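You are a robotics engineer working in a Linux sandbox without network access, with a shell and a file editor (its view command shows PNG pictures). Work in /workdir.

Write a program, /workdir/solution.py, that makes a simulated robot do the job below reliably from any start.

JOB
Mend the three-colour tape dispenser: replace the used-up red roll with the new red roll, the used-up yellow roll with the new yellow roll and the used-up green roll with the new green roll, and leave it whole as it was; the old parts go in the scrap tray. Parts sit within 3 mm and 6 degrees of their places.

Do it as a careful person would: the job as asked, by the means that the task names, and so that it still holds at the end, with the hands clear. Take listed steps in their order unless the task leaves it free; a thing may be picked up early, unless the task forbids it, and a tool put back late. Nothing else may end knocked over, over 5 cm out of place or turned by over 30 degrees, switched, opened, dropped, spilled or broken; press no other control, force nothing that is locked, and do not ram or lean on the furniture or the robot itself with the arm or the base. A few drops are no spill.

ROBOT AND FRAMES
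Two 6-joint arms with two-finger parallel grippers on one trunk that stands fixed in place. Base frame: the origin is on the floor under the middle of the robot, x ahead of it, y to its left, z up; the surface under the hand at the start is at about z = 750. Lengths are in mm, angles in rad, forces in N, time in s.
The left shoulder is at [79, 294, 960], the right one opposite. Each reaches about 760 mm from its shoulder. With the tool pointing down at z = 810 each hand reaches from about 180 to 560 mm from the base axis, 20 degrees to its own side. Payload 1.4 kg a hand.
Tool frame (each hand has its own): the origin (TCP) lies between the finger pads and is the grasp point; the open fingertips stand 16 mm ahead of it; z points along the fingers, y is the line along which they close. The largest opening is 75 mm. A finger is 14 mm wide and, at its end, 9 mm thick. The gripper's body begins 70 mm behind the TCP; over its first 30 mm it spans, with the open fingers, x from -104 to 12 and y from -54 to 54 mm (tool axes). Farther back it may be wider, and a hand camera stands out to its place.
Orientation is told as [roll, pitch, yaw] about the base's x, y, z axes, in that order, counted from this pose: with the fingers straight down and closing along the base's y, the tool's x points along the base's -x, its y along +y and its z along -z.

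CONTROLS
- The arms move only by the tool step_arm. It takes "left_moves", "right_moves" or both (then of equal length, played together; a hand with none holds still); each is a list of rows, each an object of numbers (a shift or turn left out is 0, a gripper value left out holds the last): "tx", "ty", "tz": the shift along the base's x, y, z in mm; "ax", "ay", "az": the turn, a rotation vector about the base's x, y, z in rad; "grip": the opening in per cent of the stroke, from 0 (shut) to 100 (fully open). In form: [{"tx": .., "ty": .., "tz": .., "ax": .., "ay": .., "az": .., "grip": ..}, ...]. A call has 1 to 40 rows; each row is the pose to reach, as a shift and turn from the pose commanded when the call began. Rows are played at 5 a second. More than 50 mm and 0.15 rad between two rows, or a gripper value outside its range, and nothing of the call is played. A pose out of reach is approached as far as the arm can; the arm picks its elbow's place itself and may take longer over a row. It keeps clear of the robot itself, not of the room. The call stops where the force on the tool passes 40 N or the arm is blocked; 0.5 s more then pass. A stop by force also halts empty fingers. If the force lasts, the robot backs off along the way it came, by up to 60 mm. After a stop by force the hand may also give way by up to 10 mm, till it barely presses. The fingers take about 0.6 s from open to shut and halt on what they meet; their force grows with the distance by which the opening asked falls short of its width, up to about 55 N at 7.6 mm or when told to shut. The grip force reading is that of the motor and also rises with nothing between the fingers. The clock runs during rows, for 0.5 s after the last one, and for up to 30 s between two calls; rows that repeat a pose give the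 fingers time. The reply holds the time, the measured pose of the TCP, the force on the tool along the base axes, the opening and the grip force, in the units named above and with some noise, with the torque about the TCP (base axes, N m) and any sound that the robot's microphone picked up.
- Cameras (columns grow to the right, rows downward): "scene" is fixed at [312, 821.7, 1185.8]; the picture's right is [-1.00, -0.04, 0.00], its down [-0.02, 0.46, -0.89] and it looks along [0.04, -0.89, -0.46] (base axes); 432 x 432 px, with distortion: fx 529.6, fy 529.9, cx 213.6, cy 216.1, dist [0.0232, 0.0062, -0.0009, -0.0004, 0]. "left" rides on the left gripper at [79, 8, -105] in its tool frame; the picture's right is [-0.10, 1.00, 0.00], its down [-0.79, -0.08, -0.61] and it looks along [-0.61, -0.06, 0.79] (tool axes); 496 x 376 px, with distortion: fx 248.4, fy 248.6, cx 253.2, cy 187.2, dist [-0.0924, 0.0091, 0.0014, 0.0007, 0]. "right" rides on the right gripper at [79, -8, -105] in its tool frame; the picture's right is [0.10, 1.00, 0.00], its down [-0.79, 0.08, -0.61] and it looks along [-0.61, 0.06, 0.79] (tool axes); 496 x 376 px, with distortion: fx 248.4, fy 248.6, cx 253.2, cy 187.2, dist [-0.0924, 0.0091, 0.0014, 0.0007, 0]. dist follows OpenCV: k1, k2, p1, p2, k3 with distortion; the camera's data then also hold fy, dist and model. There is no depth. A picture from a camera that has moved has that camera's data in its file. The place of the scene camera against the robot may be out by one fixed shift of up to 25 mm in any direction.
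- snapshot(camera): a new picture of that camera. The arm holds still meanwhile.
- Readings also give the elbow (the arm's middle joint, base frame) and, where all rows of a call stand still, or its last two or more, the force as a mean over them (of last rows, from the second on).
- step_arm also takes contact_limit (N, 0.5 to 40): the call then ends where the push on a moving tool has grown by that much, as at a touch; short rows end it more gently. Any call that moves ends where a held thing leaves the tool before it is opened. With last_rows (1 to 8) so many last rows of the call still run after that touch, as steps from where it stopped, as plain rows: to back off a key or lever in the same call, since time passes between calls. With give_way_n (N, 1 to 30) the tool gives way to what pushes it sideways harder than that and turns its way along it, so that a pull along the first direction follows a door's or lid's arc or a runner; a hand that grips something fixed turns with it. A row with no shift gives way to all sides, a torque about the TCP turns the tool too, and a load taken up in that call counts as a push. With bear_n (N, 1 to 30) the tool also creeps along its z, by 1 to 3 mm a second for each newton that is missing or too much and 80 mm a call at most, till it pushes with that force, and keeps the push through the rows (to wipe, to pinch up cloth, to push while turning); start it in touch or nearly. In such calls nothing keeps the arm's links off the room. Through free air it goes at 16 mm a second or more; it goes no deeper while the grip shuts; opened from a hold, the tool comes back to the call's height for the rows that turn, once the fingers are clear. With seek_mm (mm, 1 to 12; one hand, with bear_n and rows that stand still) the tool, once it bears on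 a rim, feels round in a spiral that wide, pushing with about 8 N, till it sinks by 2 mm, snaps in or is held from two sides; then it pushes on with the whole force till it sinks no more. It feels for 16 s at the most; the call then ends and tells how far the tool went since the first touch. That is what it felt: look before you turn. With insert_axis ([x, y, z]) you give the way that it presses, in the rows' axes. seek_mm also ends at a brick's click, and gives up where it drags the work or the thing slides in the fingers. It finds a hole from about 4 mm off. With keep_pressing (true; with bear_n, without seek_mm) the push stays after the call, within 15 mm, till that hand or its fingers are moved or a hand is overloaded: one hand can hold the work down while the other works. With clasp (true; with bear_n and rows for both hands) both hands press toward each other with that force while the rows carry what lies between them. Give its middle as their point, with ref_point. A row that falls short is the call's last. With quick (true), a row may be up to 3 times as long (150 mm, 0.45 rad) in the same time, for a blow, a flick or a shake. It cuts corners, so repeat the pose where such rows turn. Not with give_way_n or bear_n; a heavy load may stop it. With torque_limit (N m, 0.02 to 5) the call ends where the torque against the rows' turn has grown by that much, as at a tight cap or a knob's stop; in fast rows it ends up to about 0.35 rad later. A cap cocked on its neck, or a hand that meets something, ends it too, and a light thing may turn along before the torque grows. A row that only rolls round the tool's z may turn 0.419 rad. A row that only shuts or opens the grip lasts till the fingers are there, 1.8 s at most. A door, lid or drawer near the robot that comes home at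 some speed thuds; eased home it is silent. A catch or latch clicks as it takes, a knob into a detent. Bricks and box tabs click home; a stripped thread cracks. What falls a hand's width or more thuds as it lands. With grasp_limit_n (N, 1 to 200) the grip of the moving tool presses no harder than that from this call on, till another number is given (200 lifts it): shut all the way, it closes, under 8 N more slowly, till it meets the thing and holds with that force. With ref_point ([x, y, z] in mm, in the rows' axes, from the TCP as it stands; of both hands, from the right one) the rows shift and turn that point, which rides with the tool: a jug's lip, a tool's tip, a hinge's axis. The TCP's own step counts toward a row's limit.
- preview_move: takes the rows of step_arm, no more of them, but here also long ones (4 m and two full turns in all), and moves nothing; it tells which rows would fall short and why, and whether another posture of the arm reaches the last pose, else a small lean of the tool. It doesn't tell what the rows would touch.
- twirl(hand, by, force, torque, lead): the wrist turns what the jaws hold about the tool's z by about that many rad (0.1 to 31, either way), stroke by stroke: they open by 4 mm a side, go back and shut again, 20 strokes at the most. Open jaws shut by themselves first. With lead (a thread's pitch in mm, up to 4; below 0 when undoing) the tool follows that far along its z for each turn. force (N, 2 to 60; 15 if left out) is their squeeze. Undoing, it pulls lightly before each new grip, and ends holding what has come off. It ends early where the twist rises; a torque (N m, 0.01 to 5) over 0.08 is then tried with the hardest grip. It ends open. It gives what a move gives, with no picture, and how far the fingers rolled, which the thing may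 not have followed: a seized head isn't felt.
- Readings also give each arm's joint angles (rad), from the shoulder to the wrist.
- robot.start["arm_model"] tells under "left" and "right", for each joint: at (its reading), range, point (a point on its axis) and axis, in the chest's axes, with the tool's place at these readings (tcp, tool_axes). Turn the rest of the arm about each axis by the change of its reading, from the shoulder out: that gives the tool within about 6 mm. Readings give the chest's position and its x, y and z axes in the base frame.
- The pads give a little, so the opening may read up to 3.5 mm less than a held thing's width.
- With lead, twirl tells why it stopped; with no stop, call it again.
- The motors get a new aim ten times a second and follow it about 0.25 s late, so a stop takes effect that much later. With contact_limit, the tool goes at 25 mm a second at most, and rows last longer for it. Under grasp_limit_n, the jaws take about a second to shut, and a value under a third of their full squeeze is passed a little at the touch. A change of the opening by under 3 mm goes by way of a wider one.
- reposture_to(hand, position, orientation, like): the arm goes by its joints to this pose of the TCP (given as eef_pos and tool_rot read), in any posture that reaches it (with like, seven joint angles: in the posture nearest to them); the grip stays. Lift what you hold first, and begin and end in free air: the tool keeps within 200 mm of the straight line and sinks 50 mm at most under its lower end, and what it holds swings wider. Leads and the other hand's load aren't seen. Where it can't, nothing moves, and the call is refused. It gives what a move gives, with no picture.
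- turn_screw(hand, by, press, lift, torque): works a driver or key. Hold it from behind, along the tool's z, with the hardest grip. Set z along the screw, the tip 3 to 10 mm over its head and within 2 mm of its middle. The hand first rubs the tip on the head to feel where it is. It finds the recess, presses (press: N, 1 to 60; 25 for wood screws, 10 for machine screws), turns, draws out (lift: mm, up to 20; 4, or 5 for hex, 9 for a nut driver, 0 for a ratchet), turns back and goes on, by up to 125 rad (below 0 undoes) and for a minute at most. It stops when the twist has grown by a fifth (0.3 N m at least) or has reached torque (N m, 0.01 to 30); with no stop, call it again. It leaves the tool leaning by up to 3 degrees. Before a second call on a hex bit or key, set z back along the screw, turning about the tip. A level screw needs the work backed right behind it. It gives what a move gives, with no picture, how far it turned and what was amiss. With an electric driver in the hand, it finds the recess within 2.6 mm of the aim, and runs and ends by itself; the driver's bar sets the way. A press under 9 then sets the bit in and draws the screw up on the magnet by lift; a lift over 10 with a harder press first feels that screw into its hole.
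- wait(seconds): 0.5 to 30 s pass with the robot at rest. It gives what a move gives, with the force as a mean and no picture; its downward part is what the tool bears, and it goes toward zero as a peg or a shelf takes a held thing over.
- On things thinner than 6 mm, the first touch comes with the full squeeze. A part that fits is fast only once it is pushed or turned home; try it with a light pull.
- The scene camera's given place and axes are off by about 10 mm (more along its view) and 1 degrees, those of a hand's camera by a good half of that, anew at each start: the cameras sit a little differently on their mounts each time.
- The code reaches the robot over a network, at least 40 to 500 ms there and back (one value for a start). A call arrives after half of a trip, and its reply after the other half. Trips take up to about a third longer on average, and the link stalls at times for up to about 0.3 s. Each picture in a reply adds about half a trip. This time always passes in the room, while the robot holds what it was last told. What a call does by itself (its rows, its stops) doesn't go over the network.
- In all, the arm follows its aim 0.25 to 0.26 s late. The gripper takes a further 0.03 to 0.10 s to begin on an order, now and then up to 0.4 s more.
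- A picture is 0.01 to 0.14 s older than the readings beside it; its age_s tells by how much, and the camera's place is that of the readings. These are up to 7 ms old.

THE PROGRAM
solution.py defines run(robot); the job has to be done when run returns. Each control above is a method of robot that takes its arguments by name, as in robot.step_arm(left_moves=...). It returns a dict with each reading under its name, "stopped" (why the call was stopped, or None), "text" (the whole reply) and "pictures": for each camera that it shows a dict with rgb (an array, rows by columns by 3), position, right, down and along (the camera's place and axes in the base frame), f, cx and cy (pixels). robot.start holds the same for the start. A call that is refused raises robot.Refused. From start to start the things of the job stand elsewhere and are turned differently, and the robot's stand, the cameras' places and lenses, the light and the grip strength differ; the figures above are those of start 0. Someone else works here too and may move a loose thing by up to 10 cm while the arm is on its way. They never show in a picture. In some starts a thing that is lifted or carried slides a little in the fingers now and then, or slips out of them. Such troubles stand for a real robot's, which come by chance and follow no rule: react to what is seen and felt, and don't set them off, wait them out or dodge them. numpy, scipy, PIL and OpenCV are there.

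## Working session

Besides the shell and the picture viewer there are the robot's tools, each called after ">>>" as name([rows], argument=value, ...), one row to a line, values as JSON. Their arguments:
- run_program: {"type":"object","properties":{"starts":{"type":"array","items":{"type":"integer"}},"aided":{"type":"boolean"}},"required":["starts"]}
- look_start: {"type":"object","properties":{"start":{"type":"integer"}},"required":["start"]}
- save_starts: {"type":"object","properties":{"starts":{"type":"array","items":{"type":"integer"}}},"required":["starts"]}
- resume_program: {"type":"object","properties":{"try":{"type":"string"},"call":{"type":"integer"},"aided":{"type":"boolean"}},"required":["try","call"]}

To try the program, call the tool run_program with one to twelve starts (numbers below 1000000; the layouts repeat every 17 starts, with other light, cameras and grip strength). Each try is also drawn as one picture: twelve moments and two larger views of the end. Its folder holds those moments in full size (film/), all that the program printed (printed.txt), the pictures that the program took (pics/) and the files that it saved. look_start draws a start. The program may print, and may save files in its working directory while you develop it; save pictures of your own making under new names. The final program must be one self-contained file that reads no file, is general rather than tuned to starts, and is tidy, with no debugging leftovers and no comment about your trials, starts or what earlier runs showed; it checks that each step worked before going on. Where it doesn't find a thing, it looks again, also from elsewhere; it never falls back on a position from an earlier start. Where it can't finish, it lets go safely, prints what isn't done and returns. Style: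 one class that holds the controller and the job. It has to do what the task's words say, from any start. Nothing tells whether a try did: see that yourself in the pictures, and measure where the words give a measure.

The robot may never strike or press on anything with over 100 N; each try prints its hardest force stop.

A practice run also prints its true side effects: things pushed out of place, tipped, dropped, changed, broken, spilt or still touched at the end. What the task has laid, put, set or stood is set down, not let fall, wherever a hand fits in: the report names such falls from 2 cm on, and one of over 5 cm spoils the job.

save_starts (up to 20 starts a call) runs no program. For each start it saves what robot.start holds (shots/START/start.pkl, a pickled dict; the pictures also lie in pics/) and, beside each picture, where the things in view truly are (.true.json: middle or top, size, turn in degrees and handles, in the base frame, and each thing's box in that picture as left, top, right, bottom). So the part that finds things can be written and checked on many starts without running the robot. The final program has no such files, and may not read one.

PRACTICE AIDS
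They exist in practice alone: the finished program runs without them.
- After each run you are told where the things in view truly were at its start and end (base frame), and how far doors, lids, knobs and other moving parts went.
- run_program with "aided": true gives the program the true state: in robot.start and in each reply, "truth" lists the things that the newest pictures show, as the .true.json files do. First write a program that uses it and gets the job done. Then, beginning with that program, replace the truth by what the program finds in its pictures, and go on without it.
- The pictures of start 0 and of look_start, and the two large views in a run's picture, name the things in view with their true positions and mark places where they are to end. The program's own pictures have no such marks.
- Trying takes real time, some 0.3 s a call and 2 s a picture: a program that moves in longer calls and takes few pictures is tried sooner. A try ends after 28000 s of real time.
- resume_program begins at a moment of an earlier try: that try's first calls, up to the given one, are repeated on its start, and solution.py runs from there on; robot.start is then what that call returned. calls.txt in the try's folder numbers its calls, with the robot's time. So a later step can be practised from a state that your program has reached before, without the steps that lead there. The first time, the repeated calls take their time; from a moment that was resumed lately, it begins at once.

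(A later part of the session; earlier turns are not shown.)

>>> run_program(starts=[22,23,27,9,11,12,14,15,16,20], aided=true)

```text
start 22: the program ran to its end; ended at 803 s after 412 calls; force stops 0; side effects: none; picture: runs/025_start22/film.png
truly, at the start (base frame, mm): three-colour tape dispenser middle [371.0, 147.0, 778.0], turned -145.0 degrees; ribbed spindle middle [429.0, 159.0, 795.0], turned -150.0 degrees; ribbed spindle middle [384.0, 128.0, 795.0], turned -150.0 degrees; ribbed spindle middle [340.0, 98.0, 795.0], turned -150.0 degrees; red roll middle [308.0, -262.0, 759.0], turned 74.0 degrees; yellow roll middle [492.0, -243.0, 759.0], turned -88.0 degrees; green roll middle [360.0, -116.0, 763.0], turned -103.0 degrees; used-up red roll middle [429.0, 159.0, 795.0], turned 35.0 degrees; used-up yellow roll middle [384.0, 128.0, 795.0], turned 35.0 degrees; used-up green roll middle [340.0, 98.0, 795.0], turned 35.0 degrees; scrap top [356.0, 364.0, 754.0], turned -102.0 degrees; scrap tray middle [356.0, 364.0, 762.0], turned -102.0 degrees; supply tray middle [407.0, -135.0, 756.0], turned -88.0 degrees; clear tape roll middle [601.0, -72.0, 756.0], turned -90.0 degrees; tape spindle middle [622.0, 87.0, 787.0], turned 90.0 degrees; empty tape core middle [622.0, 83.0, 787.0], turned 100.0 degrees
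truly, at the end (base frame, mm): three-colour tape dispenser middle [371.0, 147.0, 778.0], turned -145.0 degrees; ribbed spindle middle [429.0, 159.0, 795.0], turned 125.0 degrees; ribbed spindle middle [384.0, 128.0, 795.0], turned 124.0 degrees; ribbed spindle middle [340.0, 98.0, 795.0], turned 124.0 degrees; red roll middle [429.0, 159.0, 795.0], turned -55.0 degrees; yellow roll middle [384.0, 128.0, 795.0], turned -56.0 degrees; green roll middle [340.0, 98.0, 795.0], turned -56.0 degrees; used-up red roll middle [410.0, 356.0, 771.0], turned -102.0 degrees; used-up yellow roll middle [335.0, 398.0, 771.0], turned -57.0 degrees; used-up green roll middle [349.0, 343.0, 771.0], turned -57.0 degrees; scrap top [356.0, 364.0, 754.0], turned -102.0 degrees; scrap tray middle [356.0, 364.0, 762.0], turned -102.0 degrees; stapler arm middle [331.0, -651.0, 791.0], turned to -0.0 degrees (shut 0.0, open 9.0); stapler middle [330.0, -650.0, 766.0], turned -20.0 degrees; supply tray middle [407.0, -135.0, 756.0], turned -88.0 degrees; highlighter middle [490.0, -650.0, 759.0], turned -10.0 degrees
truly, parts that move: front right aerial turns from 0 (shut) to -75 (open) degrees: -16.2 at the start, -16.2 to -16.2 on the way, -16.2 at the end; stapler arm turns from 0 (shut) to 9 (open) degrees: -0 at the start, -0 to -0 on the way, -0 at the end; tape end slides from 0 (shut) to 90 (open) mm: 0 at the start, 0 to 0 on the way, 0 at the end

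start 23: the program ran to its end; ended at 1083 s after 620 calls; force stops 0; side effects: tp roll1 is still touched; picture: runs/025_start23/film.png
truly, at the start (base frame, mm): three-colour tape dispenser middle [322.0, -61.0, 778.0], turned -74.0 degrees; ribbed spindle middle [329.0, -2.0, 795.0], turned -78.0 degrees; ribbed spindle middle [344.0, -54.0, 795.0], turned -78.0 degrees; ribbed spindle middle [359.0, -106.0, 795.0], turned -78.0 degrees; red roll middle [186.0, -455.0, 759.0], turned 172.0 degrees; yellow roll middle [328.0, -231.0, 759.0], turned -40.0 degrees; green roll middle [429.0, -230.0, 759.0], turned 2.0 degrees; used-up red roll middle [329.0, -2.0, 795.0], turned 107.0 degrees; used-up yellow roll middle [344.0, -54.0, 795.0], turned 107.0 degrees; used-up green roll middle [359.0, -106.0, 795.0], turned 107.0 degrees; scrap top [355.0, 173.0, 754.0], turned -81.0 degrees; supply tray middle [295.0, -340.0, 756.0], turned -90.0 degrees; scrap tray middle [355.0, 173.0, 762.0], turned -81.0 degrees; clear tape roll middle [501.0, -272.0, 756.0], turned -90.0 degrees; empty tape core middle [522.0, -117.0, 787.0], turned 100.0 degrees; tape dispenser middle [512.0, -113.0, 776.0], turned -90.0 degrees
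truly, at the end (base frame, mm): three-colour tape dispenser middle [322.0, -61.0, 778.0], turned -74.0 degrees; ribbed spindle middle [329.0, -2.0, 795.0], turned -164.0 degrees; ribbed spindle middle [344.0, -56.0, 855.0], turned -164.0 degrees; ribbed spindle middle [359.0, -107.0, 795.0], turned -164.0 degrees; red roll middle [329.0, -2.0, 795.0], turned -164.0 degrees; yellow roll middle [344.0, -56.0, 855.0], turned -165.0 degrees; green roll middle [359.0, -107.0, 795.0], turned -164.0 degrees; used-up yellow roll middle [340.0, 148.0, 771.0], turned -126.0 degrees; used-up green roll middle [371.0, 201.0, 771.0], turned 55.0 degrees; scrap top [355.0, 173.0, 754.0], turned -81.0 degrees; tape spindle middle [522.0, -113.0, 787.0], turned 90.0 degrees; tape dispenser middle [512.0, -113.0, 776.0], turned -90.0 degrees; empty tape core middle [522.0, -117.0, 787.0], turned 100.0 degrees; scrap tray middle [355.0, 173.0, 762.0], turned -81.0 degrees; supply tray middle [295.0, -340.0, 756.0], turned -90.0 degrees; clear tape roll middle [501.0, -272.0, 756.0], turned -90.0 degrees
truly, parts that move: front right aerial turns from 0 (shut) to -75 (open) degrees: -16.2 at the start, -16.2 to -16.2 on the way, -16.2 at the end; tape end slides from 0 (shut) to 90 (open) mm: 0 at the start, 0 to 0 on the way, 0 at the end; cable flap turns from 0 (shut) to 100 (open) degrees: 27 at the start, 27 to 27 on the way, 27 at the end; right aerial turns from 0 (shut) to -75 (open) degrees: -5.1 at the start, -5.1 to -5.1 on the way, -5.1 at the end; pairing button slides from 0 (shut) to 2 (open) mm: -0 at the start, -0 to -0 on the way, -0 at the end; front left aerial turns from 0 (shut) to 75 (open) degrees: 63.7 at the start, 63.7 to 63.7 on the way, 63.7 at the end
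the new red roll does not sit in its bay
the new yellow roll does not sit in its bay
the new yellow roll does not sit in its bay
the new yellow roll does not sit in its bay
the new yellow roll does not sit in its bay
the new yellow roll does not sit in its bay
the new yellow roll does not sit in its bay

start 27: the program ran to its end; ended at 276 s after 125 calls; force stops 0; side effects: tp spindle1 is still touched; tp core1 is still touched; picture: runs/025_start27/film.png
truly, at the start (base frame, mm): three-colour tape dispenser middle [360.0, -169.0, 778.0], turned -98.0 degrees; ribbed spindle middle [390.0, -119.0, 795.0], turned -103.0 degrees; ribbed spindle middle [382.0, -173.0, 795.0], turned -103.0 degrees; ribbed spindle middle [375.0, -226.0, 795.0], turned -103.0 degrees; red roll middle [222.0, -45.0, 759.0], turned -178.0 degrees; yellow roll middle [189.0, -434.0, 759.0], turned 168.0 degrees; green roll middle [439.0, -454.0, 759.0], turned 72.0 degrees; used-up red roll middle [390.0, -119.0, 795.0], turned 82.0 degrees; used-up yellow roll middle [382.0, -173.0, 795.0], turned 82.0 degrees; used-up green roll middle [375.0, -226.0, 795.0], turned 82.0 degrees; scrap top [245.0, 114.0, 754.0], turned -112.0 degrees; supply tray middle [295.0, -340.0, 756.0], turned -90.0 degrees; scrap tray middle [245.0, 114.0, 762.0], turned -112.0 degrees; clear tape roll middle [501.0, -272.0, 756.0], turned -90.0 degrees; tape spindle middle [522.0, -113.0, 787.0], turned 90.0 degrees; empty tape core middle [522.0, -116.0, 787.0], turned 100.0 degrees
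truly, at the end (base frame, mm): three-colour tape dispenser middle [360.0, -169.0, 778.0], turned -98.0 degrees; ribbed spindle middle [390.0, -119.0, 795.0], turned -102.0 degrees; ribbed spindle middle [401.0, 177.0, 931.0], turned 125.0 degrees; ribbed spindle middle [375.0, -226.0, 795.0], turned -102.0 degrees; red roll middle [149.0, -38.0, 759.0], turned -174.0 degrees; yellow roll middle [375.0, -4.0, 759.0], turned -149.0 degrees; green roll middle [439.0, -454.0, 759.0], turned 72.0 degrees; used-up red roll middle [390.0, -119.0, 795.0], turned 82.0 degrees; used-up yellow roll middle [393.0, 126.0, 912.0], turned 129.0 degrees; used-up green roll middle [375.0, -226.0, 795.0], turned 82.0 degrees; scrap top [245.0, 114.0, 754.0], turned -112.0 degrees; scrap tray middle [245.0, 114.0, 762.0], turned -112.0 degrees; front right aerial middle [570.0, 253.0, 820.0], turned to -16.2 degrees (shut 0.0, open -75.0); network plug middle [576.0, 329.0, 779.0], turned -99.0 degrees; pairing button middle [627.0, 278.0, 814.0], slid to -0.0 (shut 0.0, open 2.0); tape spindle middle [522.0, -113.0, 787.0], turned 90.0 degrees
truly, parts that move: front right aerial turns from 0 (shut) to -75 (open) degrees: -16.2 at the start, -16.2 to -16.2 on the way, -16.2 at the end; tape end slides from 0 (shut) to 90 (open) mm: 0 at the start, 0 to 0 on the way, 0 at the end; pairing button slides from 0 (shut) to 2 (open) mm: -0 at the start, -0 to -0 on the way, -0 at the end; right aerial turns from 0 (shut) to -75 (open) degrees: -5.1 at the start, -5.1 to -5.1 on the way, -5.1 at the end
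the new red roll is out of the right hand's reach
the new red roll lies where neither hand can take it
the new red roll lies where neither hand can take it
the new red roll lies where neither hand can take it
the new red roll lies where neither hand can take it
the new red roll lies where neither hand can take it
the new red roll lies where neither hand can take it
no free place in the scrap tray is in reach

start 9: the program ran to its end; ended at 821 s after 469 calls; force stops 0; side effects: none; picture: runs/025_start9/film.png
truly, at the start (base frame, mm): three-colour tape dispenser middle [451.0, 85.0, 778.0], turned -84.0 degrees; ribbed spindle middle [468.0, 142.0, 795.0], turned -89.0 degrees; ribbed spindle middle [474.0, 88.0, 795.0], turned -89.0 degrees; ribbed spindle middle [479.0, 34.0, 795.0], turned -89.0 degrees; red roll middle [539.0, -361.0, 759.0], turned -7.0 degrees; yellow roll middle [406.0, -114.0, 759.0], turned -170.0 degrees; green roll middle [624.0, -100.0, 759.0], turned 116.0 degrees; used-up red roll middle [468.0, 142.0, 795.0], turned 97.0 degrees; used-up yellow roll middle [474.0, 88.0, 795.0], turned 97.0 degrees; used-up green roll middle [479.0, 34.0, 795.0], turned 97.0 degrees; scrap top [459.0, 300.0, 754.0], turned -59.0 degrees; scrap tray middle [459.0, 300.0, 762.0], turned -59.0 degrees; supply tray middle [495.0, -240.0, 756.0], turned -90.0 degrees; stapler arm middle [431.0, -751.0, 791.0], turned to -0.0 degrees (shut 0.0, open 9.0); stapler middle [430.0, -750.0, 766.0], turned -20.0 degrees
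truly, at the end (base frame, mm): three-colour tape dispenser middle [451.0, 85.0, 778.0], turned -84.0 degrees; ribbed spindle middle [468.0, 142.0, 795.0], turned 5.0 degrees; ribbed spindle middle [474.0, 88.0, 795.0], turned -175.0 degrees; ribbed spindle middle [479.0, 34.0, 795.0], turned 1.0 degrees; red roll middle [468.0, 142.0, 795.0], turned 5.0 degrees; yellow roll middle [474.0, 88.0, 795.0], turned 5.0 degrees; green roll middle [624.0, -100.0, 759.0], turned 116.0 degrees; used-up red roll middle [506.0, 326.0, 771.0], turned 121.0 degrees; used-up yellow roll middle [417.0, 273.0, 771.0], turned 121.0 degrees; used-up green roll middle [479.0, 34.0, 795.0], turned 31.0 degrees; scrap top [459.0, 300.0, 754.0], turned -59.0 degrees; scrap tray middle [459.0, 300.0, 762.0], turned -59.0 degrees; tape dispenser middle [712.0, -13.0, 776.0], turned -90.0 degrees; tape spindle middle [722.0, -13.0, 787.0], turned 90.0 degrees; empty tape core middle [722.0, -17.0, 787.0], turned 100.0 degrees; supply tray middle [495.0, -240.0, 756.0], turned -90.0 degrees
truly, parts that move: stapler arm turns from 0 (shut) to 9 (open) degrees: -0 at the start, -0 to -0 on the way, -0 at the end; front right aerial turns from 0 (shut) to -75 (open) degrees: -16.2 at the start, -16.2 to -16.2 on the way, -16.2 at the end; tape end slides from 0 (shut) to 90 (open) mm: 0 at the start, 0 to 0 on the way, 0 at the end; right aerial turns from 0 (shut) to -75 (open) degrees: -5.1 at the start, -5.1 to -5.1 on the way, -5.1 at the end; router power button slides from 0 (shut) to 2 (open) mm: -0 at the start, -0 to -0 on the way, -0 at the end
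the new red roll does not sit in its bay
the new red roll does not sit in its bay
the new red roll does not sit in its bay
the new red roll does not sit in its bay
the left arm stopped: stopped in row 6 (left hand): the held thing left the tool; the commanded pose is now the measured one
the new red roll does not sit in its bay
the new yellow roll does not sit in its bay
the new yellow roll does not sit in its bay

start 11: the program ran to its end; ended at 723 s after 487 calls; force stops 0; side effects: none; picture: runs/025_start11/film.png
truly, at the start (base frame, mm): three-colour tape dispenser middle [475.0, 83.0, 778.0], turned -84.0 degrees; ribbed spindle middle [492.0, 139.0, 795.0], turned -89.0 degrees; ribbed spindle middle [498.0, 85.0, 795.0], turned -89.0 degrees; ribbed spindle middle [503.0, 32.0, 795.0], turned -89.0 degrees; red roll middle [403.0, -249.0, 763.0], turned -120.0 degrees; yellow roll middle [625.0, -92.0, 759.0], turned -85.0 degrees; green roll middle [409.0, -80.0, 759.0], turned -165.0 degrees; used-up red roll middle [492.0, 139.0, 795.0], turned 96.0 degrees; used-up yellow roll middle [498.0, 85.0, 795.0], turned 96.0 degrees; used-up green roll middle [503.0, 32.0, 795.0], turned 96.0 degrees; scrap top [444.0, 344.0, 754.0], turned -53.0 degrees; scrap tray middle [444.0, 344.0, 762.0], turned -53.0 degrees; supply tray middle [477.0, -232.0, 756.0], turned -93.0 degrees; clear tape roll middle [701.0, -122.0, 756.0], turned -90.0 degrees
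truly, at the end (base frame, mm): three-colour tape dispenser middle [475.0, 83.0, 778.0], turned -84.0 degrees; ribbed spindle middle [492.0, 140.0, 795.0], turned -174.0 degrees; ribbed spindle middle [498.0, 85.0, 795.0], turned -175.0 degrees; ribbed spindle middle [503.0, 32.0, 795.0], turned 5.0 degrees; red roll middle [492.0, 140.0, 795.0], turned 6.0 degrees; yellow roll middle [498.0, 85.0, 795.0], turned 5.0 degrees; green roll middle [409.0, -80.0, 759.0], turned -165.0 degrees; used-up red roll middle [488.0, 374.0, 771.0], turned 127.0 degrees; used-up yellow roll middle [449.0, 314.0, 771.0], turned -98.0 degrees; used-up green roll middle [503.0, 32.0, 795.0], turned 8.0 degrees; scrap top [444.0, 344.0, 754.0], turned -53.0 degrees; tape dispenser middle [712.0, 37.0, 776.0], turned -90.0 degrees; tape spindle middle [722.0, 37.0, 787.0], turned 90.0 degrees; empty tape core middle [722.0, 34.0, 787.0], turned 100.0 degrees; scrap tray middle [444.0, 344.0, 762.0], turned -53.0 degrees; clear tape roll middle [701.0, -122.0, 756.0], turned -90.0 degrees
truly, parts that move: stapler arm turns from 0 (shut) to 9 (open) degrees: -0 at the start, -0 to -0 on the way, -0 at the end; tape end slides from 0 (shut) to 90 (open) mm: 0 at the start, 0 to 0 on the way, 0 at the end; front right aerial turns from 0 (shut) to -75 (open) degrees: -16.2 at the start, -16.2 to -16.2 on the way, -16.2 at the end; right aerial turns from 0 (shut) to -75 (open) degrees: -5.1 at the start, -5.1 to -5.1 on the way, -5.1 at the end
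the right arm stopped: stopped in row 6 (right hand): the held thing left the tool; the commanded pose is now the measured one
the new red roll does not sit in its bay
the new red roll does not sit in its bay
the new red roll does not sit in its bay
the new red roll does not sit in its bay
the new red roll does not sit in its bay
the new yellow roll does not sit in its bay
the new yellow roll does not sit in its bay

start 12: the program ran to its end; ended at 818 s after 479 calls; force stops 0; side effects: none; picture: runs/025_start12/film.png
truly, at the start (base frame, mm): three-colour tape dispenser middle [297.0, 49.0, 778.0], turned -130.0 degrees; ribbed spindle middle [349.0, 76.0, 795.0], turned -135.0 degrees; ribbed spindle middle [314.0, 35.0, 795.0], turned -135.0 degrees; ribbed spindle middle [279.0, -7.0, 795.0], turned -135.0 degrees; red roll middle [232.0, -138.0, 759.0], turned -164.0 degrees; yellow roll middle [416.0, -126.0, 759.0], turned -4.0 degrees; green roll middle [324.0, -271.0, 763.0], turned -122.0 degrees; used-up red roll middle [349.0, 76.0, 795.0], turned 50.0 degrees; used-up yellow roll middle [314.0, 35.0, 795.0], turned 50.0 degrees; used-up green roll middle [279.0, -7.0, 795.0], turned 50.0 degrees; scrap top [415.0, 280.0, 754.0], turned -116.0 degrees; supply tray middle [307.0, -263.0, 756.0], turned -91.0 degrees; scrap tray middle [415.0, 280.0, 762.0], turned -116.0 degrees; clear tape roll middle [551.0, -172.0, 756.0], turned -90.0 degrees; empty tape core middle [572.0, -17.0, 787.0], turned 100.0 degrees; tape spindle middle [572.0, -13.0, 787.0], turned 90.0 degrees
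truly, at the end (base frame, mm): three-colour tape dispenser middle [297.0, 49.0, 778.0], turned -130.0 degrees; ribbed spindle middle [350.0, 76.0, 795.0], turned -40.0 degrees; ribbed spindle middle [314.0, 34.0, 795.0], turned 140.0 degrees; ribbed spindle middle [279.0, -7.0, 795.0], turned -41.0 degrees; red roll middle [350.0, 76.0, 795.0], turned -40.0 degrees; yellow roll middle [314.0, 34.0, 795.0], turned 140.0 degrees; green roll middle [324.0, -271.0, 763.0], turned -122.0 degrees; used-up red roll middle [464.0, 253.0, 771.0], turned 64.0 degrees; used-up yellow roll middle [372.0, 305.0, 771.0], turned -116.0 degrees; used-up green roll middle [279.0, -7.0, 795.0], turned -38.0 degrees; scrap top [415.0, 280.0, 754.0], turned -116.0 degrees; tape dispenser middle [562.0, -13.0, 776.0], turned -90.0 degrees; tape spindle middle [572.0, -13.0, 787.0], turned 90.0 degrees; empty tape core middle [572.0, -17.0, 787.0], turned 100.0 degrees; scrap tray middle [415.0, 280.0, 762.0], turned -116.0 degrees; supply tray middle [307.0, -263.0, 756.0], turned -91.0 degrees
truly, parts that move: front right aerial turns from 0 (shut) to -75 (open) degrees: -16.2 at the start, -16.2 to -16.2 on the way, -16.2 at the end; stapler arm turns from 0 (shut) to 9 (open) degrees: -0 at the start, -0 to -0 on the way, -0 at the end; tape end slides from 0 (shut) to 90 (open) mm: 0 at the start, 0 to 0 on the way, 0 at the end; pairing button slides from 0 (shut) to 2 (open) mm: -0 at the start, -0 to -0 on the way, -0 at the end; right aerial turns from 0 (shut) to -75 (open) degrees: -5.1 at the start, -5.1 to -5.1 on the way, -5.1 at the end; router power button slides from 0 (shut) to 2 (open) mm: -0 at the start, -0 to -0 on the way, -0 at the end
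the left hand closed to 40.7 mm at the new red roll
the left hand closed to 40.8 mm at the new red roll
the new red roll does not sit in its bay
the new red roll does not sit in its bay
the new yellow roll does not sit in its bay
the new yellow roll does not sit in its bay
the new yellow roll does not sit in its bay
the new yellow roll does not sit in its bay

start 14: the program ran to its end; ended at 974 s after 558 calls; force stops 0; side effects: tp roll2 is still touched; picture: runs/025_start14/film.png
truly, at the start (base frame, mm): three-colour tape dispenser middle [462.0, -36.0, 778.0], turned -58.0 degrees; ribbed spindle middle [453.0, 22.0, 795.0], turned -62.0 degrees; ribbed spindle middle [482.0, -24.0, 795.0], turned -62.0 degrees; ribbed spindle middle [510.0, -70.0, 795.0], turned -62.0 degrees; red roll middle [418.0, -298.0, 763.0], turned -85.0 degrees; yellow roll middle [486.0, -375.0, 759.0], turned 50.0 degrees; green roll middle [505.0, -274.0, 763.0], turned 25.0 degrees; used-up red roll middle [453.0, 22.0, 795.0], turned 123.0 degrees; used-up yellow roll middle [482.0, -24.0, 795.0], turned 123.0 degrees; used-up green roll middle [510.0, -70.0, 795.0], turned 123.0 degrees; scrap top [411.0, 190.0, 754.0], turned -98.0 degrees; supply tray middle [418.0, -297.0, 756.0], turned -85.0 degrees; scrap tray middle [411.0, 190.0, 762.0], turned -98.0 degrees; clear tape roll middle [651.0, -222.0, 756.0], turned -90.0 degrees; empty tape core middle [672.0, -67.0, 787.0], turned 100.0 degrees; tape spindle middle [672.0, -63.0, 787.0], turned 90.0 degrees
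truly, at the end (base frame, mm): three-colour tape dispenser middle [462.0, -36.0, 778.0], turned -58.0 degrees; ribbed spindle middle [453.0, 22.0, 795.0], turned -147.0 degrees; ribbed spindle middle [482.0, -24.0, 795.0], turned -148.0 degrees; ribbed spindle middle [490.0, -54.0, 833.0], turned 73.0 degrees; red roll middle [453.0, 22.0, 795.0], turned -147.0 degrees; yellow roll middle [482.0, -24.0, 795.0], turned 32.0 degrees; green roll middle [490.0, -54.0, 833.0], turned 25.0 degrees; used-up red roll middle [462.0, 187.0, 771.0], turned -98.0 degrees; used-up yellow roll middle [398.0, 198.0, 771.0], turned -98.0 degrees; used-up green roll middle [406.0, 166.0, 771.0], turned 37.0 degrees; scrap top [411.0, 190.0, 754.0], turned -98.0 degrees; tape dispenser middle [662.0, -63.0, 776.0], turned -90.0 degrees; tape spindle middle [672.0, -63.0, 787.0], turned 90.0 degrees; empty tape core middle [672.0, -67.0, 787.0], turned 100.0 degrees; clear tape roll middle [651.0, -222.0, 756.0], turned -90.0 degrees; scrap tray middle [411.0, 190.0, 762.0], turned -98.0 degrees
truly, parts that move: front right aerial turns from 0 (shut) to -75 (open) degrees: -16.2 at the start, -16.2 to -16.2 on the way, -16.2 at the end; right aerial turns from 0 (shut) to -75 (open) degrees: -5.1 at the start, -5.1 to -5.1 on the way, -5.1 at the end; tape end slides from 0 (shut) to 90 (open) mm: 0 at the start, 0 to 0 on the way, 0 at the end; router power button slides from 0 (shut) to 2 (open) mm: -0 at the start, -0 to -0 on the way, -0 at the end
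the right hand closed to 5.0 mm at the spindle of the green roll
the right hand closed to 4.9 mm at the spindle of the green roll
the right hand closed to 4.9 mm at the spindle of the green roll
the right hand closed to 5.2 mm at the spindle of the green roll
the right hand closed to 4.7 mm at the spindle of the green roll
the right hand closed to 5.1 mm at the spindle of the green roll
the right hand closed to 4.9 mm at the spindle of the green roll

start 15: the program ran to its end; ended at 897 s after 492 calls; force stops 0; side effects: none; picture: runs/025_start15/film.png
truly, at the start (base frame, mm): three-colour tape dispenser middle [338.0, -117.0, 778.0], turned -108.0 degrees; ribbed spindle middle [377.0, -73.0, 795.0], turned -113.0 degrees; ribbed spindle middle [360.0, -124.0, 795.0], turned -113.0 degrees; ribbed spindle middle [343.0, -176.0, 795.0], turned -113.0 degrees; red roll middle [450.0, -461.0, 759.0], turned -106.0 degrees; yellow roll middle [380.0, -316.0, 763.0], turned -169.0 degrees; green roll middle [504.0, -245.0, 759.0], turned 160.0 degrees; used-up red roll middle [377.0, -73.0, 795.0], turned 72.0 degrees; used-up yellow roll middle [360.0, -124.0, 795.0], turned 72.0 degrees; used-up green roll middle [343.0, -176.0, 795.0], turned 72.0 degrees; scrap top [413.0, 132.0, 754.0], turned -58.0 degrees; supply tray middle [395.0, -340.0, 756.0], turned -90.0 degrees; scrap tray middle [413.0, 132.0, 762.0], turned -58.0 degrees; clear tape roll middle [601.0, -272.0, 756.0], turned -90.0 degrees; tape spindle middle [622.0, -113.0, 787.0], turned 90.0 degrees; empty tape core middle [622.0, -116.0, 787.0], turned 100.0 degrees
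truly, at the end (base frame, mm): three-colour tape dispenser middle [339.0, -117.0, 778.0], turned -108.0 degrees; ribbed spindle middle [378.0, -73.0, 795.0], turned 161.0 degrees; ribbed spindle middle [360.0, -125.0, 795.0], turned 162.0 degrees; ribbed spindle middle [343.0, -176.0, 795.0], turned -19.0 degrees; red roll middle [378.0, -73.0, 795.0], turned 161.0 degrees; yellow roll middle [360.0, -125.0, 795.0], turned 162.0 degrees; green roll middle [504.0, -245.0, 759.0], turned 160.0 degrees; used-up red roll middle [423.0, 165.0, 771.0], turned 77.0 degrees; used-up yellow roll middle [407.0, 98.0, 771.0], turned -148.0 degrees; used-up green roll middle [343.0, -176.0, 795.0], turned -16.0 degrees; scrap top [413.0, 132.0, 754.0], turned -58.0 degrees; supply tray middle [395.0, -340.0, 756.0], turned -90.0 degrees; tape dispenser middle [612.0, -113.0, 776.0], turned -90.0 degrees; empty tape core middle [622.0, -116.0, 787.0], turned 100.0 degrees; tape spindle middle [622.0, -113.0, 787.0], turned 90.0 degrees; scrap tray middle [413.0, 132.0, 762.0], turned -58.0 degrees
truly, parts that move: front right aerial turns from 0 (shut) to -75 (open) degrees: -16.2 at the start, -16.2 to -16.2 on the way, -16.2 at the end; tape end slides from 0 (shut) to 90 (open) mm: 0 at the start, 0 to 0 on the way, 0 at the end; right aerial turns from 0 (shut) to -75 (open) degrees: -5.1 at the start, -5.1 to -5.1 on the way, -5.1 at the end
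the new red roll does not sit in its bay
the new red roll does not sit in its bay
the new red roll does not sit in its bay
the new red roll does not sit in its bay
the new red roll does not sit in its bay
the new red roll does not sit in its bay
the new yellow roll does not sit in its bay
the new yellow roll does not sit in its bay

start 16: the program ran to its end; ended at 1005 s after 620 calls; force stops 0; side effects: tp roll1 is still touched; picture: runs/025_start16/film.png
truly, at the start (base frame, mm): three-colour tape dispenser middle [325.0, 48.0, 778.0], turned -105.0 degrees; ribbed spindle middle [361.0, 94.0, 795.0], turned -109.0 degrees; ribbed spindle middle [348.0, 42.0, 795.0], turned -109.0 degrees; ribbed spindle middle [334.0, -11.0, 795.0], turned -109.0 degrees; red roll middle [485.0, -93.0, 759.0], turned -120.0 degrees; yellow roll middle [363.0, -362.0, 759.0], turned -138.0 degrees; green roll middle [315.0, -126.0, 759.0], turned -80.0 degrees; used-up red roll middle [361.0, 94.0, 795.0], turned 76.0 degrees; used-up yellow roll middle [348.0, 42.0, 795.0], turned 76.0 degrees; used-up green roll middle [334.0, -11.0, 795.0], turned 76.0 degrees; scrap top [300.0, 262.0, 754.0], turned -86.0 degrees; scrap tray middle [300.0, 262.0, 762.0], turned -86.0 degrees; supply tray middle [345.0, -240.0, 756.0], turned -90.0 degrees; stapler arm middle [281.0, -751.0, 791.0], turned to -0.0 degrees (shut 0.0, open 9.0); tape spindle middle [572.0, -13.0, 787.0], turned 90.0 degrees; empty tape core middle [572.0, -17.0, 787.0], turned 100.0 degrees
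truly, at the end (base frame, mm): three-colour tape dispenser middle [326.0, 47.0, 778.0], turned -105.0 degrees; ribbed spindle middle [361.0, 93.0, 795.0], turned 165.0 degrees; ribbed spindle middle [350.0, 41.0, 810.0], turned 167.0 degrees; red roll middle [361.0, 93.0, 795.0], turned -15.0 degrees; yellow roll middle [350.0, 41.0, 810.0], turned -15.0 degrees; green roll middle [334.0, -10.0, 795.0], turned -14.0 degrees; used-up red roll middle [355.0, 271.0, 771.0], turned -86.0 degrees; used-up yellow roll middle [274.0, 235.0, 771.0], turned 4.0 degrees; used-up green roll middle [273.0, 288.0, 771.0], turned -175.0 degrees; scrap top [300.0, 262.0, 754.0], turned -86.0 degrees; tape dispenser middle [562.0, -13.0, 776.0], turned -90.0 degrees; scrap tray middle [300.0, 262.0, 762.0], turned -86.0 degrees; tape spindle middle [572.0, -13.0, 787.0], turned 90.0 degrees; empty tape core middle [572.0, -17.0, 787.0], turned 100.0 degrees; tape end middle [527.0, -171.0, 756.0], slid to 0.0 (shut 0.0, open 90.0); supply tray middle [345.0, -240.0, 756.0], turned -90.0 degrees
truly, parts that move: stapler arm turns from 0 (shut) to 9 (open) degrees: -0 at the start, -0 to -0 on the way, -0 at the end; front right aerial turns from 0 (shut) to -75 (open) degrees: -16.2 at the start, -16.2 to -16.2 on the way, -16.2 at the end; tape end slides from 0 (shut) to 90 (open) mm: 0 at the start, 0 to 0 on the way, 0 at the end; right aerial turns from 0 (shut) to -75 (open) degrees: -5.1 at the start, -5.1 to -5.1 on the way, -5.1 at the end; router power button slides from 0 (shut) to 2 (open) mm: -0 at the start, -0 to -0 on the way, -0 at the end
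the new red roll does not sit in its bay
the new yellow roll does not sit in its bay
the new yellow roll does not sit in its bay
the new yellow roll does not sit in its bay
the new yellow roll does not sit in its bay
the new yellow roll does not sit in its bay
the new yellow roll does not sit in its bay

start 20: the program ran to its end; ended at 1013 s after 620 calls; force stops 0; side effects: tp roll2 is still touched; picture: runs/025_start20/film.png
truly, at the start (base frame, mm): three-colour tape dispenser middle [313.0, 83.0, 778.0], turned -93.0 degrees; ribbed spindle middle [339.0, 136.0, 795.0], turned -97.0 degrees; ribbed spindle middle [336.0, 82.0, 795.0], turned -97.0 degrees; ribbed spindle middle [334.0, 28.0, 795.0], turned -97.0 degrees; red roll middle [336.0, -65.0, 759.0], turned -174.0 degrees; yellow roll middle [541.0, 126.0, 759.0], turned 168.0 degrees; green roll middle [465.0, -294.0, 759.0], turned -32.0 degrees; used-up red roll middle [339.0, 136.0, 795.0], turned 88.0 degrees; used-up yellow roll middle [336.0, 82.0, 795.0], turned 88.0 degrees; used-up green roll middle [334.0, 28.0, 795.0], turned 88.0 degrees; scrap top [401.0, 344.0, 754.0], turned -95.0 degrees; scrap tray middle [401.0, 344.0, 762.0], turned -95.0 degrees; supply tray middle [395.0, -190.0, 756.0], turned -90.0 degrees; tape spindle middle [622.0, 37.0, 787.0], turned 90.0 degrees; empty tape core middle [622.0, 33.0, 787.0], turned 100.0 degrees; tape dispenser middle [612.0, 37.0, 776.0], turned -90.0 degrees
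truly, at the end (base frame, mm): three-colour tape dispenser middle [313.0, 83.0, 778.0], turned -93.0 degrees; ribbed spindle middle [339.0, 135.0, 795.0], turned 177.0 degrees; ribbed spindle middle [336.0, 82.0, 795.0], turned -3.0 degrees; ribbed spindle middle [335.0, 25.0, 839.0], turned 175.0 degrees; red roll middle [339.0, 135.0, 795.0], turned -3.0 degrees; yellow roll middle [336.0, 82.0, 795.0], turned 177.0 degrees; green roll middle [335.0, 25.0, 839.0], turned 178.0 degrees; used-up red roll middle [454.0, 338.0, 771.0], turned 85.0 degrees; used-up yellow roll middle [347.0, 349.0, 763.0], turned 111.0 degrees; used-up green roll middle [407.0, 376.0, 771.0], turned -95.0 degrees; scrap top [401.0, 344.0, 754.0], turned -95.0 degrees; supply tray middle [395.0, -190.0, 756.0], turned -90.0 degrees; tape dispenser middle [612.0, 37.0, 776.0], turned -90.0 degrees; empty tape core middle [622.0, 33.0, 787.0], turned 100.0 degrees; tape spindle middle [622.0, 37.0, 787.0], turned 90.0 degrees; tape end middle [577.0, -121.0, 756.0], slid to 0.0 (shut 0.0, open 90.0)
truly, parts that move: front right aerial turns from 0 (shut) to -75 (open) degrees: -16.2 at the start, -16.2 to -16.2 on the way, -16.2 at the end; stapler arm turns from 0 (shut) to 9 (open) degrees: -0 at the start, -0 to -0 on the way, -0 at the end; tape end slides from 0 (shut) to 90 (open) mm: 0 at the start, 0 to 0 on the way, 0 at the end; router power button slides from 0 (shut) to 2 (open) mm: -0 at the start, -0 to -0 on the way, -0 at the end; right aerial turns from 0 (shut) to -75 (open) degrees: -5.1 at the start, -5.1 to -5.1 on the way, -5.1 at the end
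the new red roll does not sit in its bay
the new red roll does not sit in its bay
the new red roll does not sit in its bay
the new yellow roll does not sit in its bay
the new yellow roll does not sit in its bay
the new yellow roll does not sit in its bay
```

```bash
cd /workdir; ls; wc -l src/*.py; cat S L C; ls runs | tail -15
```

```text
C
L
S
__pycache__
base.py
dev.py
fit0.py
fit1.pkl
fit1.py
fit2.py
fit3.py
fit4.py
fit5.pkl
fit5.py
lg.py
lk.py
mock.py
mont.py
old
pics
reach.py
runs
shots
show_truth.py
solution.py
src
start0
sub.py
t_bay.py
t_bias.py
t_body.py
t_cost.py
t_edge.py
t_edge2.py
t_find.py
t_geo.py
t_guard.py
t_guard2.py
t_guard3.py
t_hand.py
t_held.py
t_lag.py
t_pairs.py
t_plan.py
t_room.py
t_room2.py
t_sp.py
t_sp2.py
t_spot.py
v
vis.py
x_body.py
x_body2.py
x_drop.py
x_lag.py
zoom.py
  207 src/a_geometry.py
  144 src/b_vision.py
  223 src/c_models.py
  174 src/d_find.py
  233 src/e_robot.py
  290 src/f_see.py
  184 src/g_plan.py
  358 src/h_job.py
 1813 total
#!/usr/bin/env python3
# anomalies of a run: S run[:start]
import sys,glob,re,numpy as np
r,s=(sys.argv[1]+':*').split(':')[:2]
for d in sorted(glob.glob(f'/workdir/runs/{int(r):03d}_start{s}'),key=lambda d:int(d.split('start')[-1])):
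    L=open(d+'/log.txt').read().split('\n');step='';out=[];ins=[];col=[]
    for l in L:
        if '==' in l: step=l.split('==')[1].strip()[:26]
        vec=lambda key:np.array(re.search(key+r' \[([^\]]*)\]',l).group(1).split(),float)
        m=re.search(r' (\d\.\d\d)/(\d+)',l);odd=False
        if 'RECOVER' in l or 'ABORT' in l or 'Traceback' in l or 'Error' in l or 'REJECTED' in l or ' spot ' in l or '== search' in l or '== set_aside' in l or 'keeper right' in l: odd=True
        elif '!!' in l: odd=not re.search(r"None \['heard: (pop|snap)'\]",l)
        elif 'shut right for 30' in l: col.append('+' if 'True' in l else '-')
        elif 'shut' in l: odd='False' in l
        elif 'settle' in l: odd='False' in l or norm>7 if (norm:=np.linalg.norm(vec('err'))) else False
        elif 'approach' in l: odd=np.linalg.norm(vec('err'))>4.5
        elif 'measure' in l and m:
            odd=float(m.group(1))<.62 or np.linalg.norm(vec('off'))>15
            if 'inspect' in step: ins.append(f"{m.group(1)} {np.linalg.norm(vec('off')):.1f}mm {l.split()[-1]}")
        elif ' held ' in l and m:
            a=np.array(re.findall(r'(?<!ax)\[([^\]t]*)\]',l)[0].split(),float);odd=float(m.group(1))<.56 or np.linalg.norm(a-vec('was'))>5.5
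        if odd: out.append(f'   {step:26}|'+re.sub(r'\s+',' ',l)[:150])
    print(d.split('/')[-1],L[-3:-1],'collar',''.join(col).replace('++','+'),'inspect',ins);print('\n'.join(out[:int(sys.argv[2]) if len(sys.argv)>2 else 30]))
#!/bin/bash
# show the log of a run: L run[:start] [from] [count]
r=${1%%:*}; s=${1#*:}; [ "$s" = "$1" ] && s='*'
grep -v "  learn\|cam \|0 calls" runs/$(printf %03d $((10#$r)))_start$s/log.txt | tail -n +${2:-1} | head -n ${3:-500} | cut -c1-170
#!/usr/bin/env python3
# calls of a run: C run first last
import sys,glob,pickle,numpy as np
np.set_printoptions(precision=1,suppress=True,linewidth=200)
c=pickle.load(open(glob.glob(f'/workdir/runs/{int(sys.argv[1].split(":")[0]):03d}_start{(sys.argv[1]+":*").split(":")[1]}/calls.pkl')[0],'rb'))
names=sys.argv[4:]
for i in range(int(sys.argv[2])-1,min(len(c),int(sys.argv[3]))):
    k,kw,r=c[i]
    if 't' not in r:
        print(i+1,k,[(t['name'],t['centre'],t.get('tilt')) for t in r.get('truth',[]) if any(n in t['name'] for n in names) and 'centre' in t]);continue
    mv=[(h,len(kw[h+'_moves']),np.array([kw[h+'_moves'][-1][a] for a in('tx','ty','tz')]),kw[h+'_moves'][0].get('grip')) for h in('left','right') if h+'_moves' in kw]
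    print(i+1,f"t{r['t']:.0f}",*[f'{h[0]}{n} {d} g{g if g is None else round(g)}' for h,n,d,g in mv],'|',*[f"{h[0].upper()} {np.array(r[h+'_eef_pos'])} F{np.array(r[h+'_force']).round().astype(int)} w{r[h+'_gripper_width']}" for h in('left','right')],r['stopped'] or '')
024_start10
024_start2
024_start5
024_start6
024_start7
025_start11
025_start12
025_start14
025_start15
025_start16
025_start20
025_start22
025_start23
025_start27
025_start9
```

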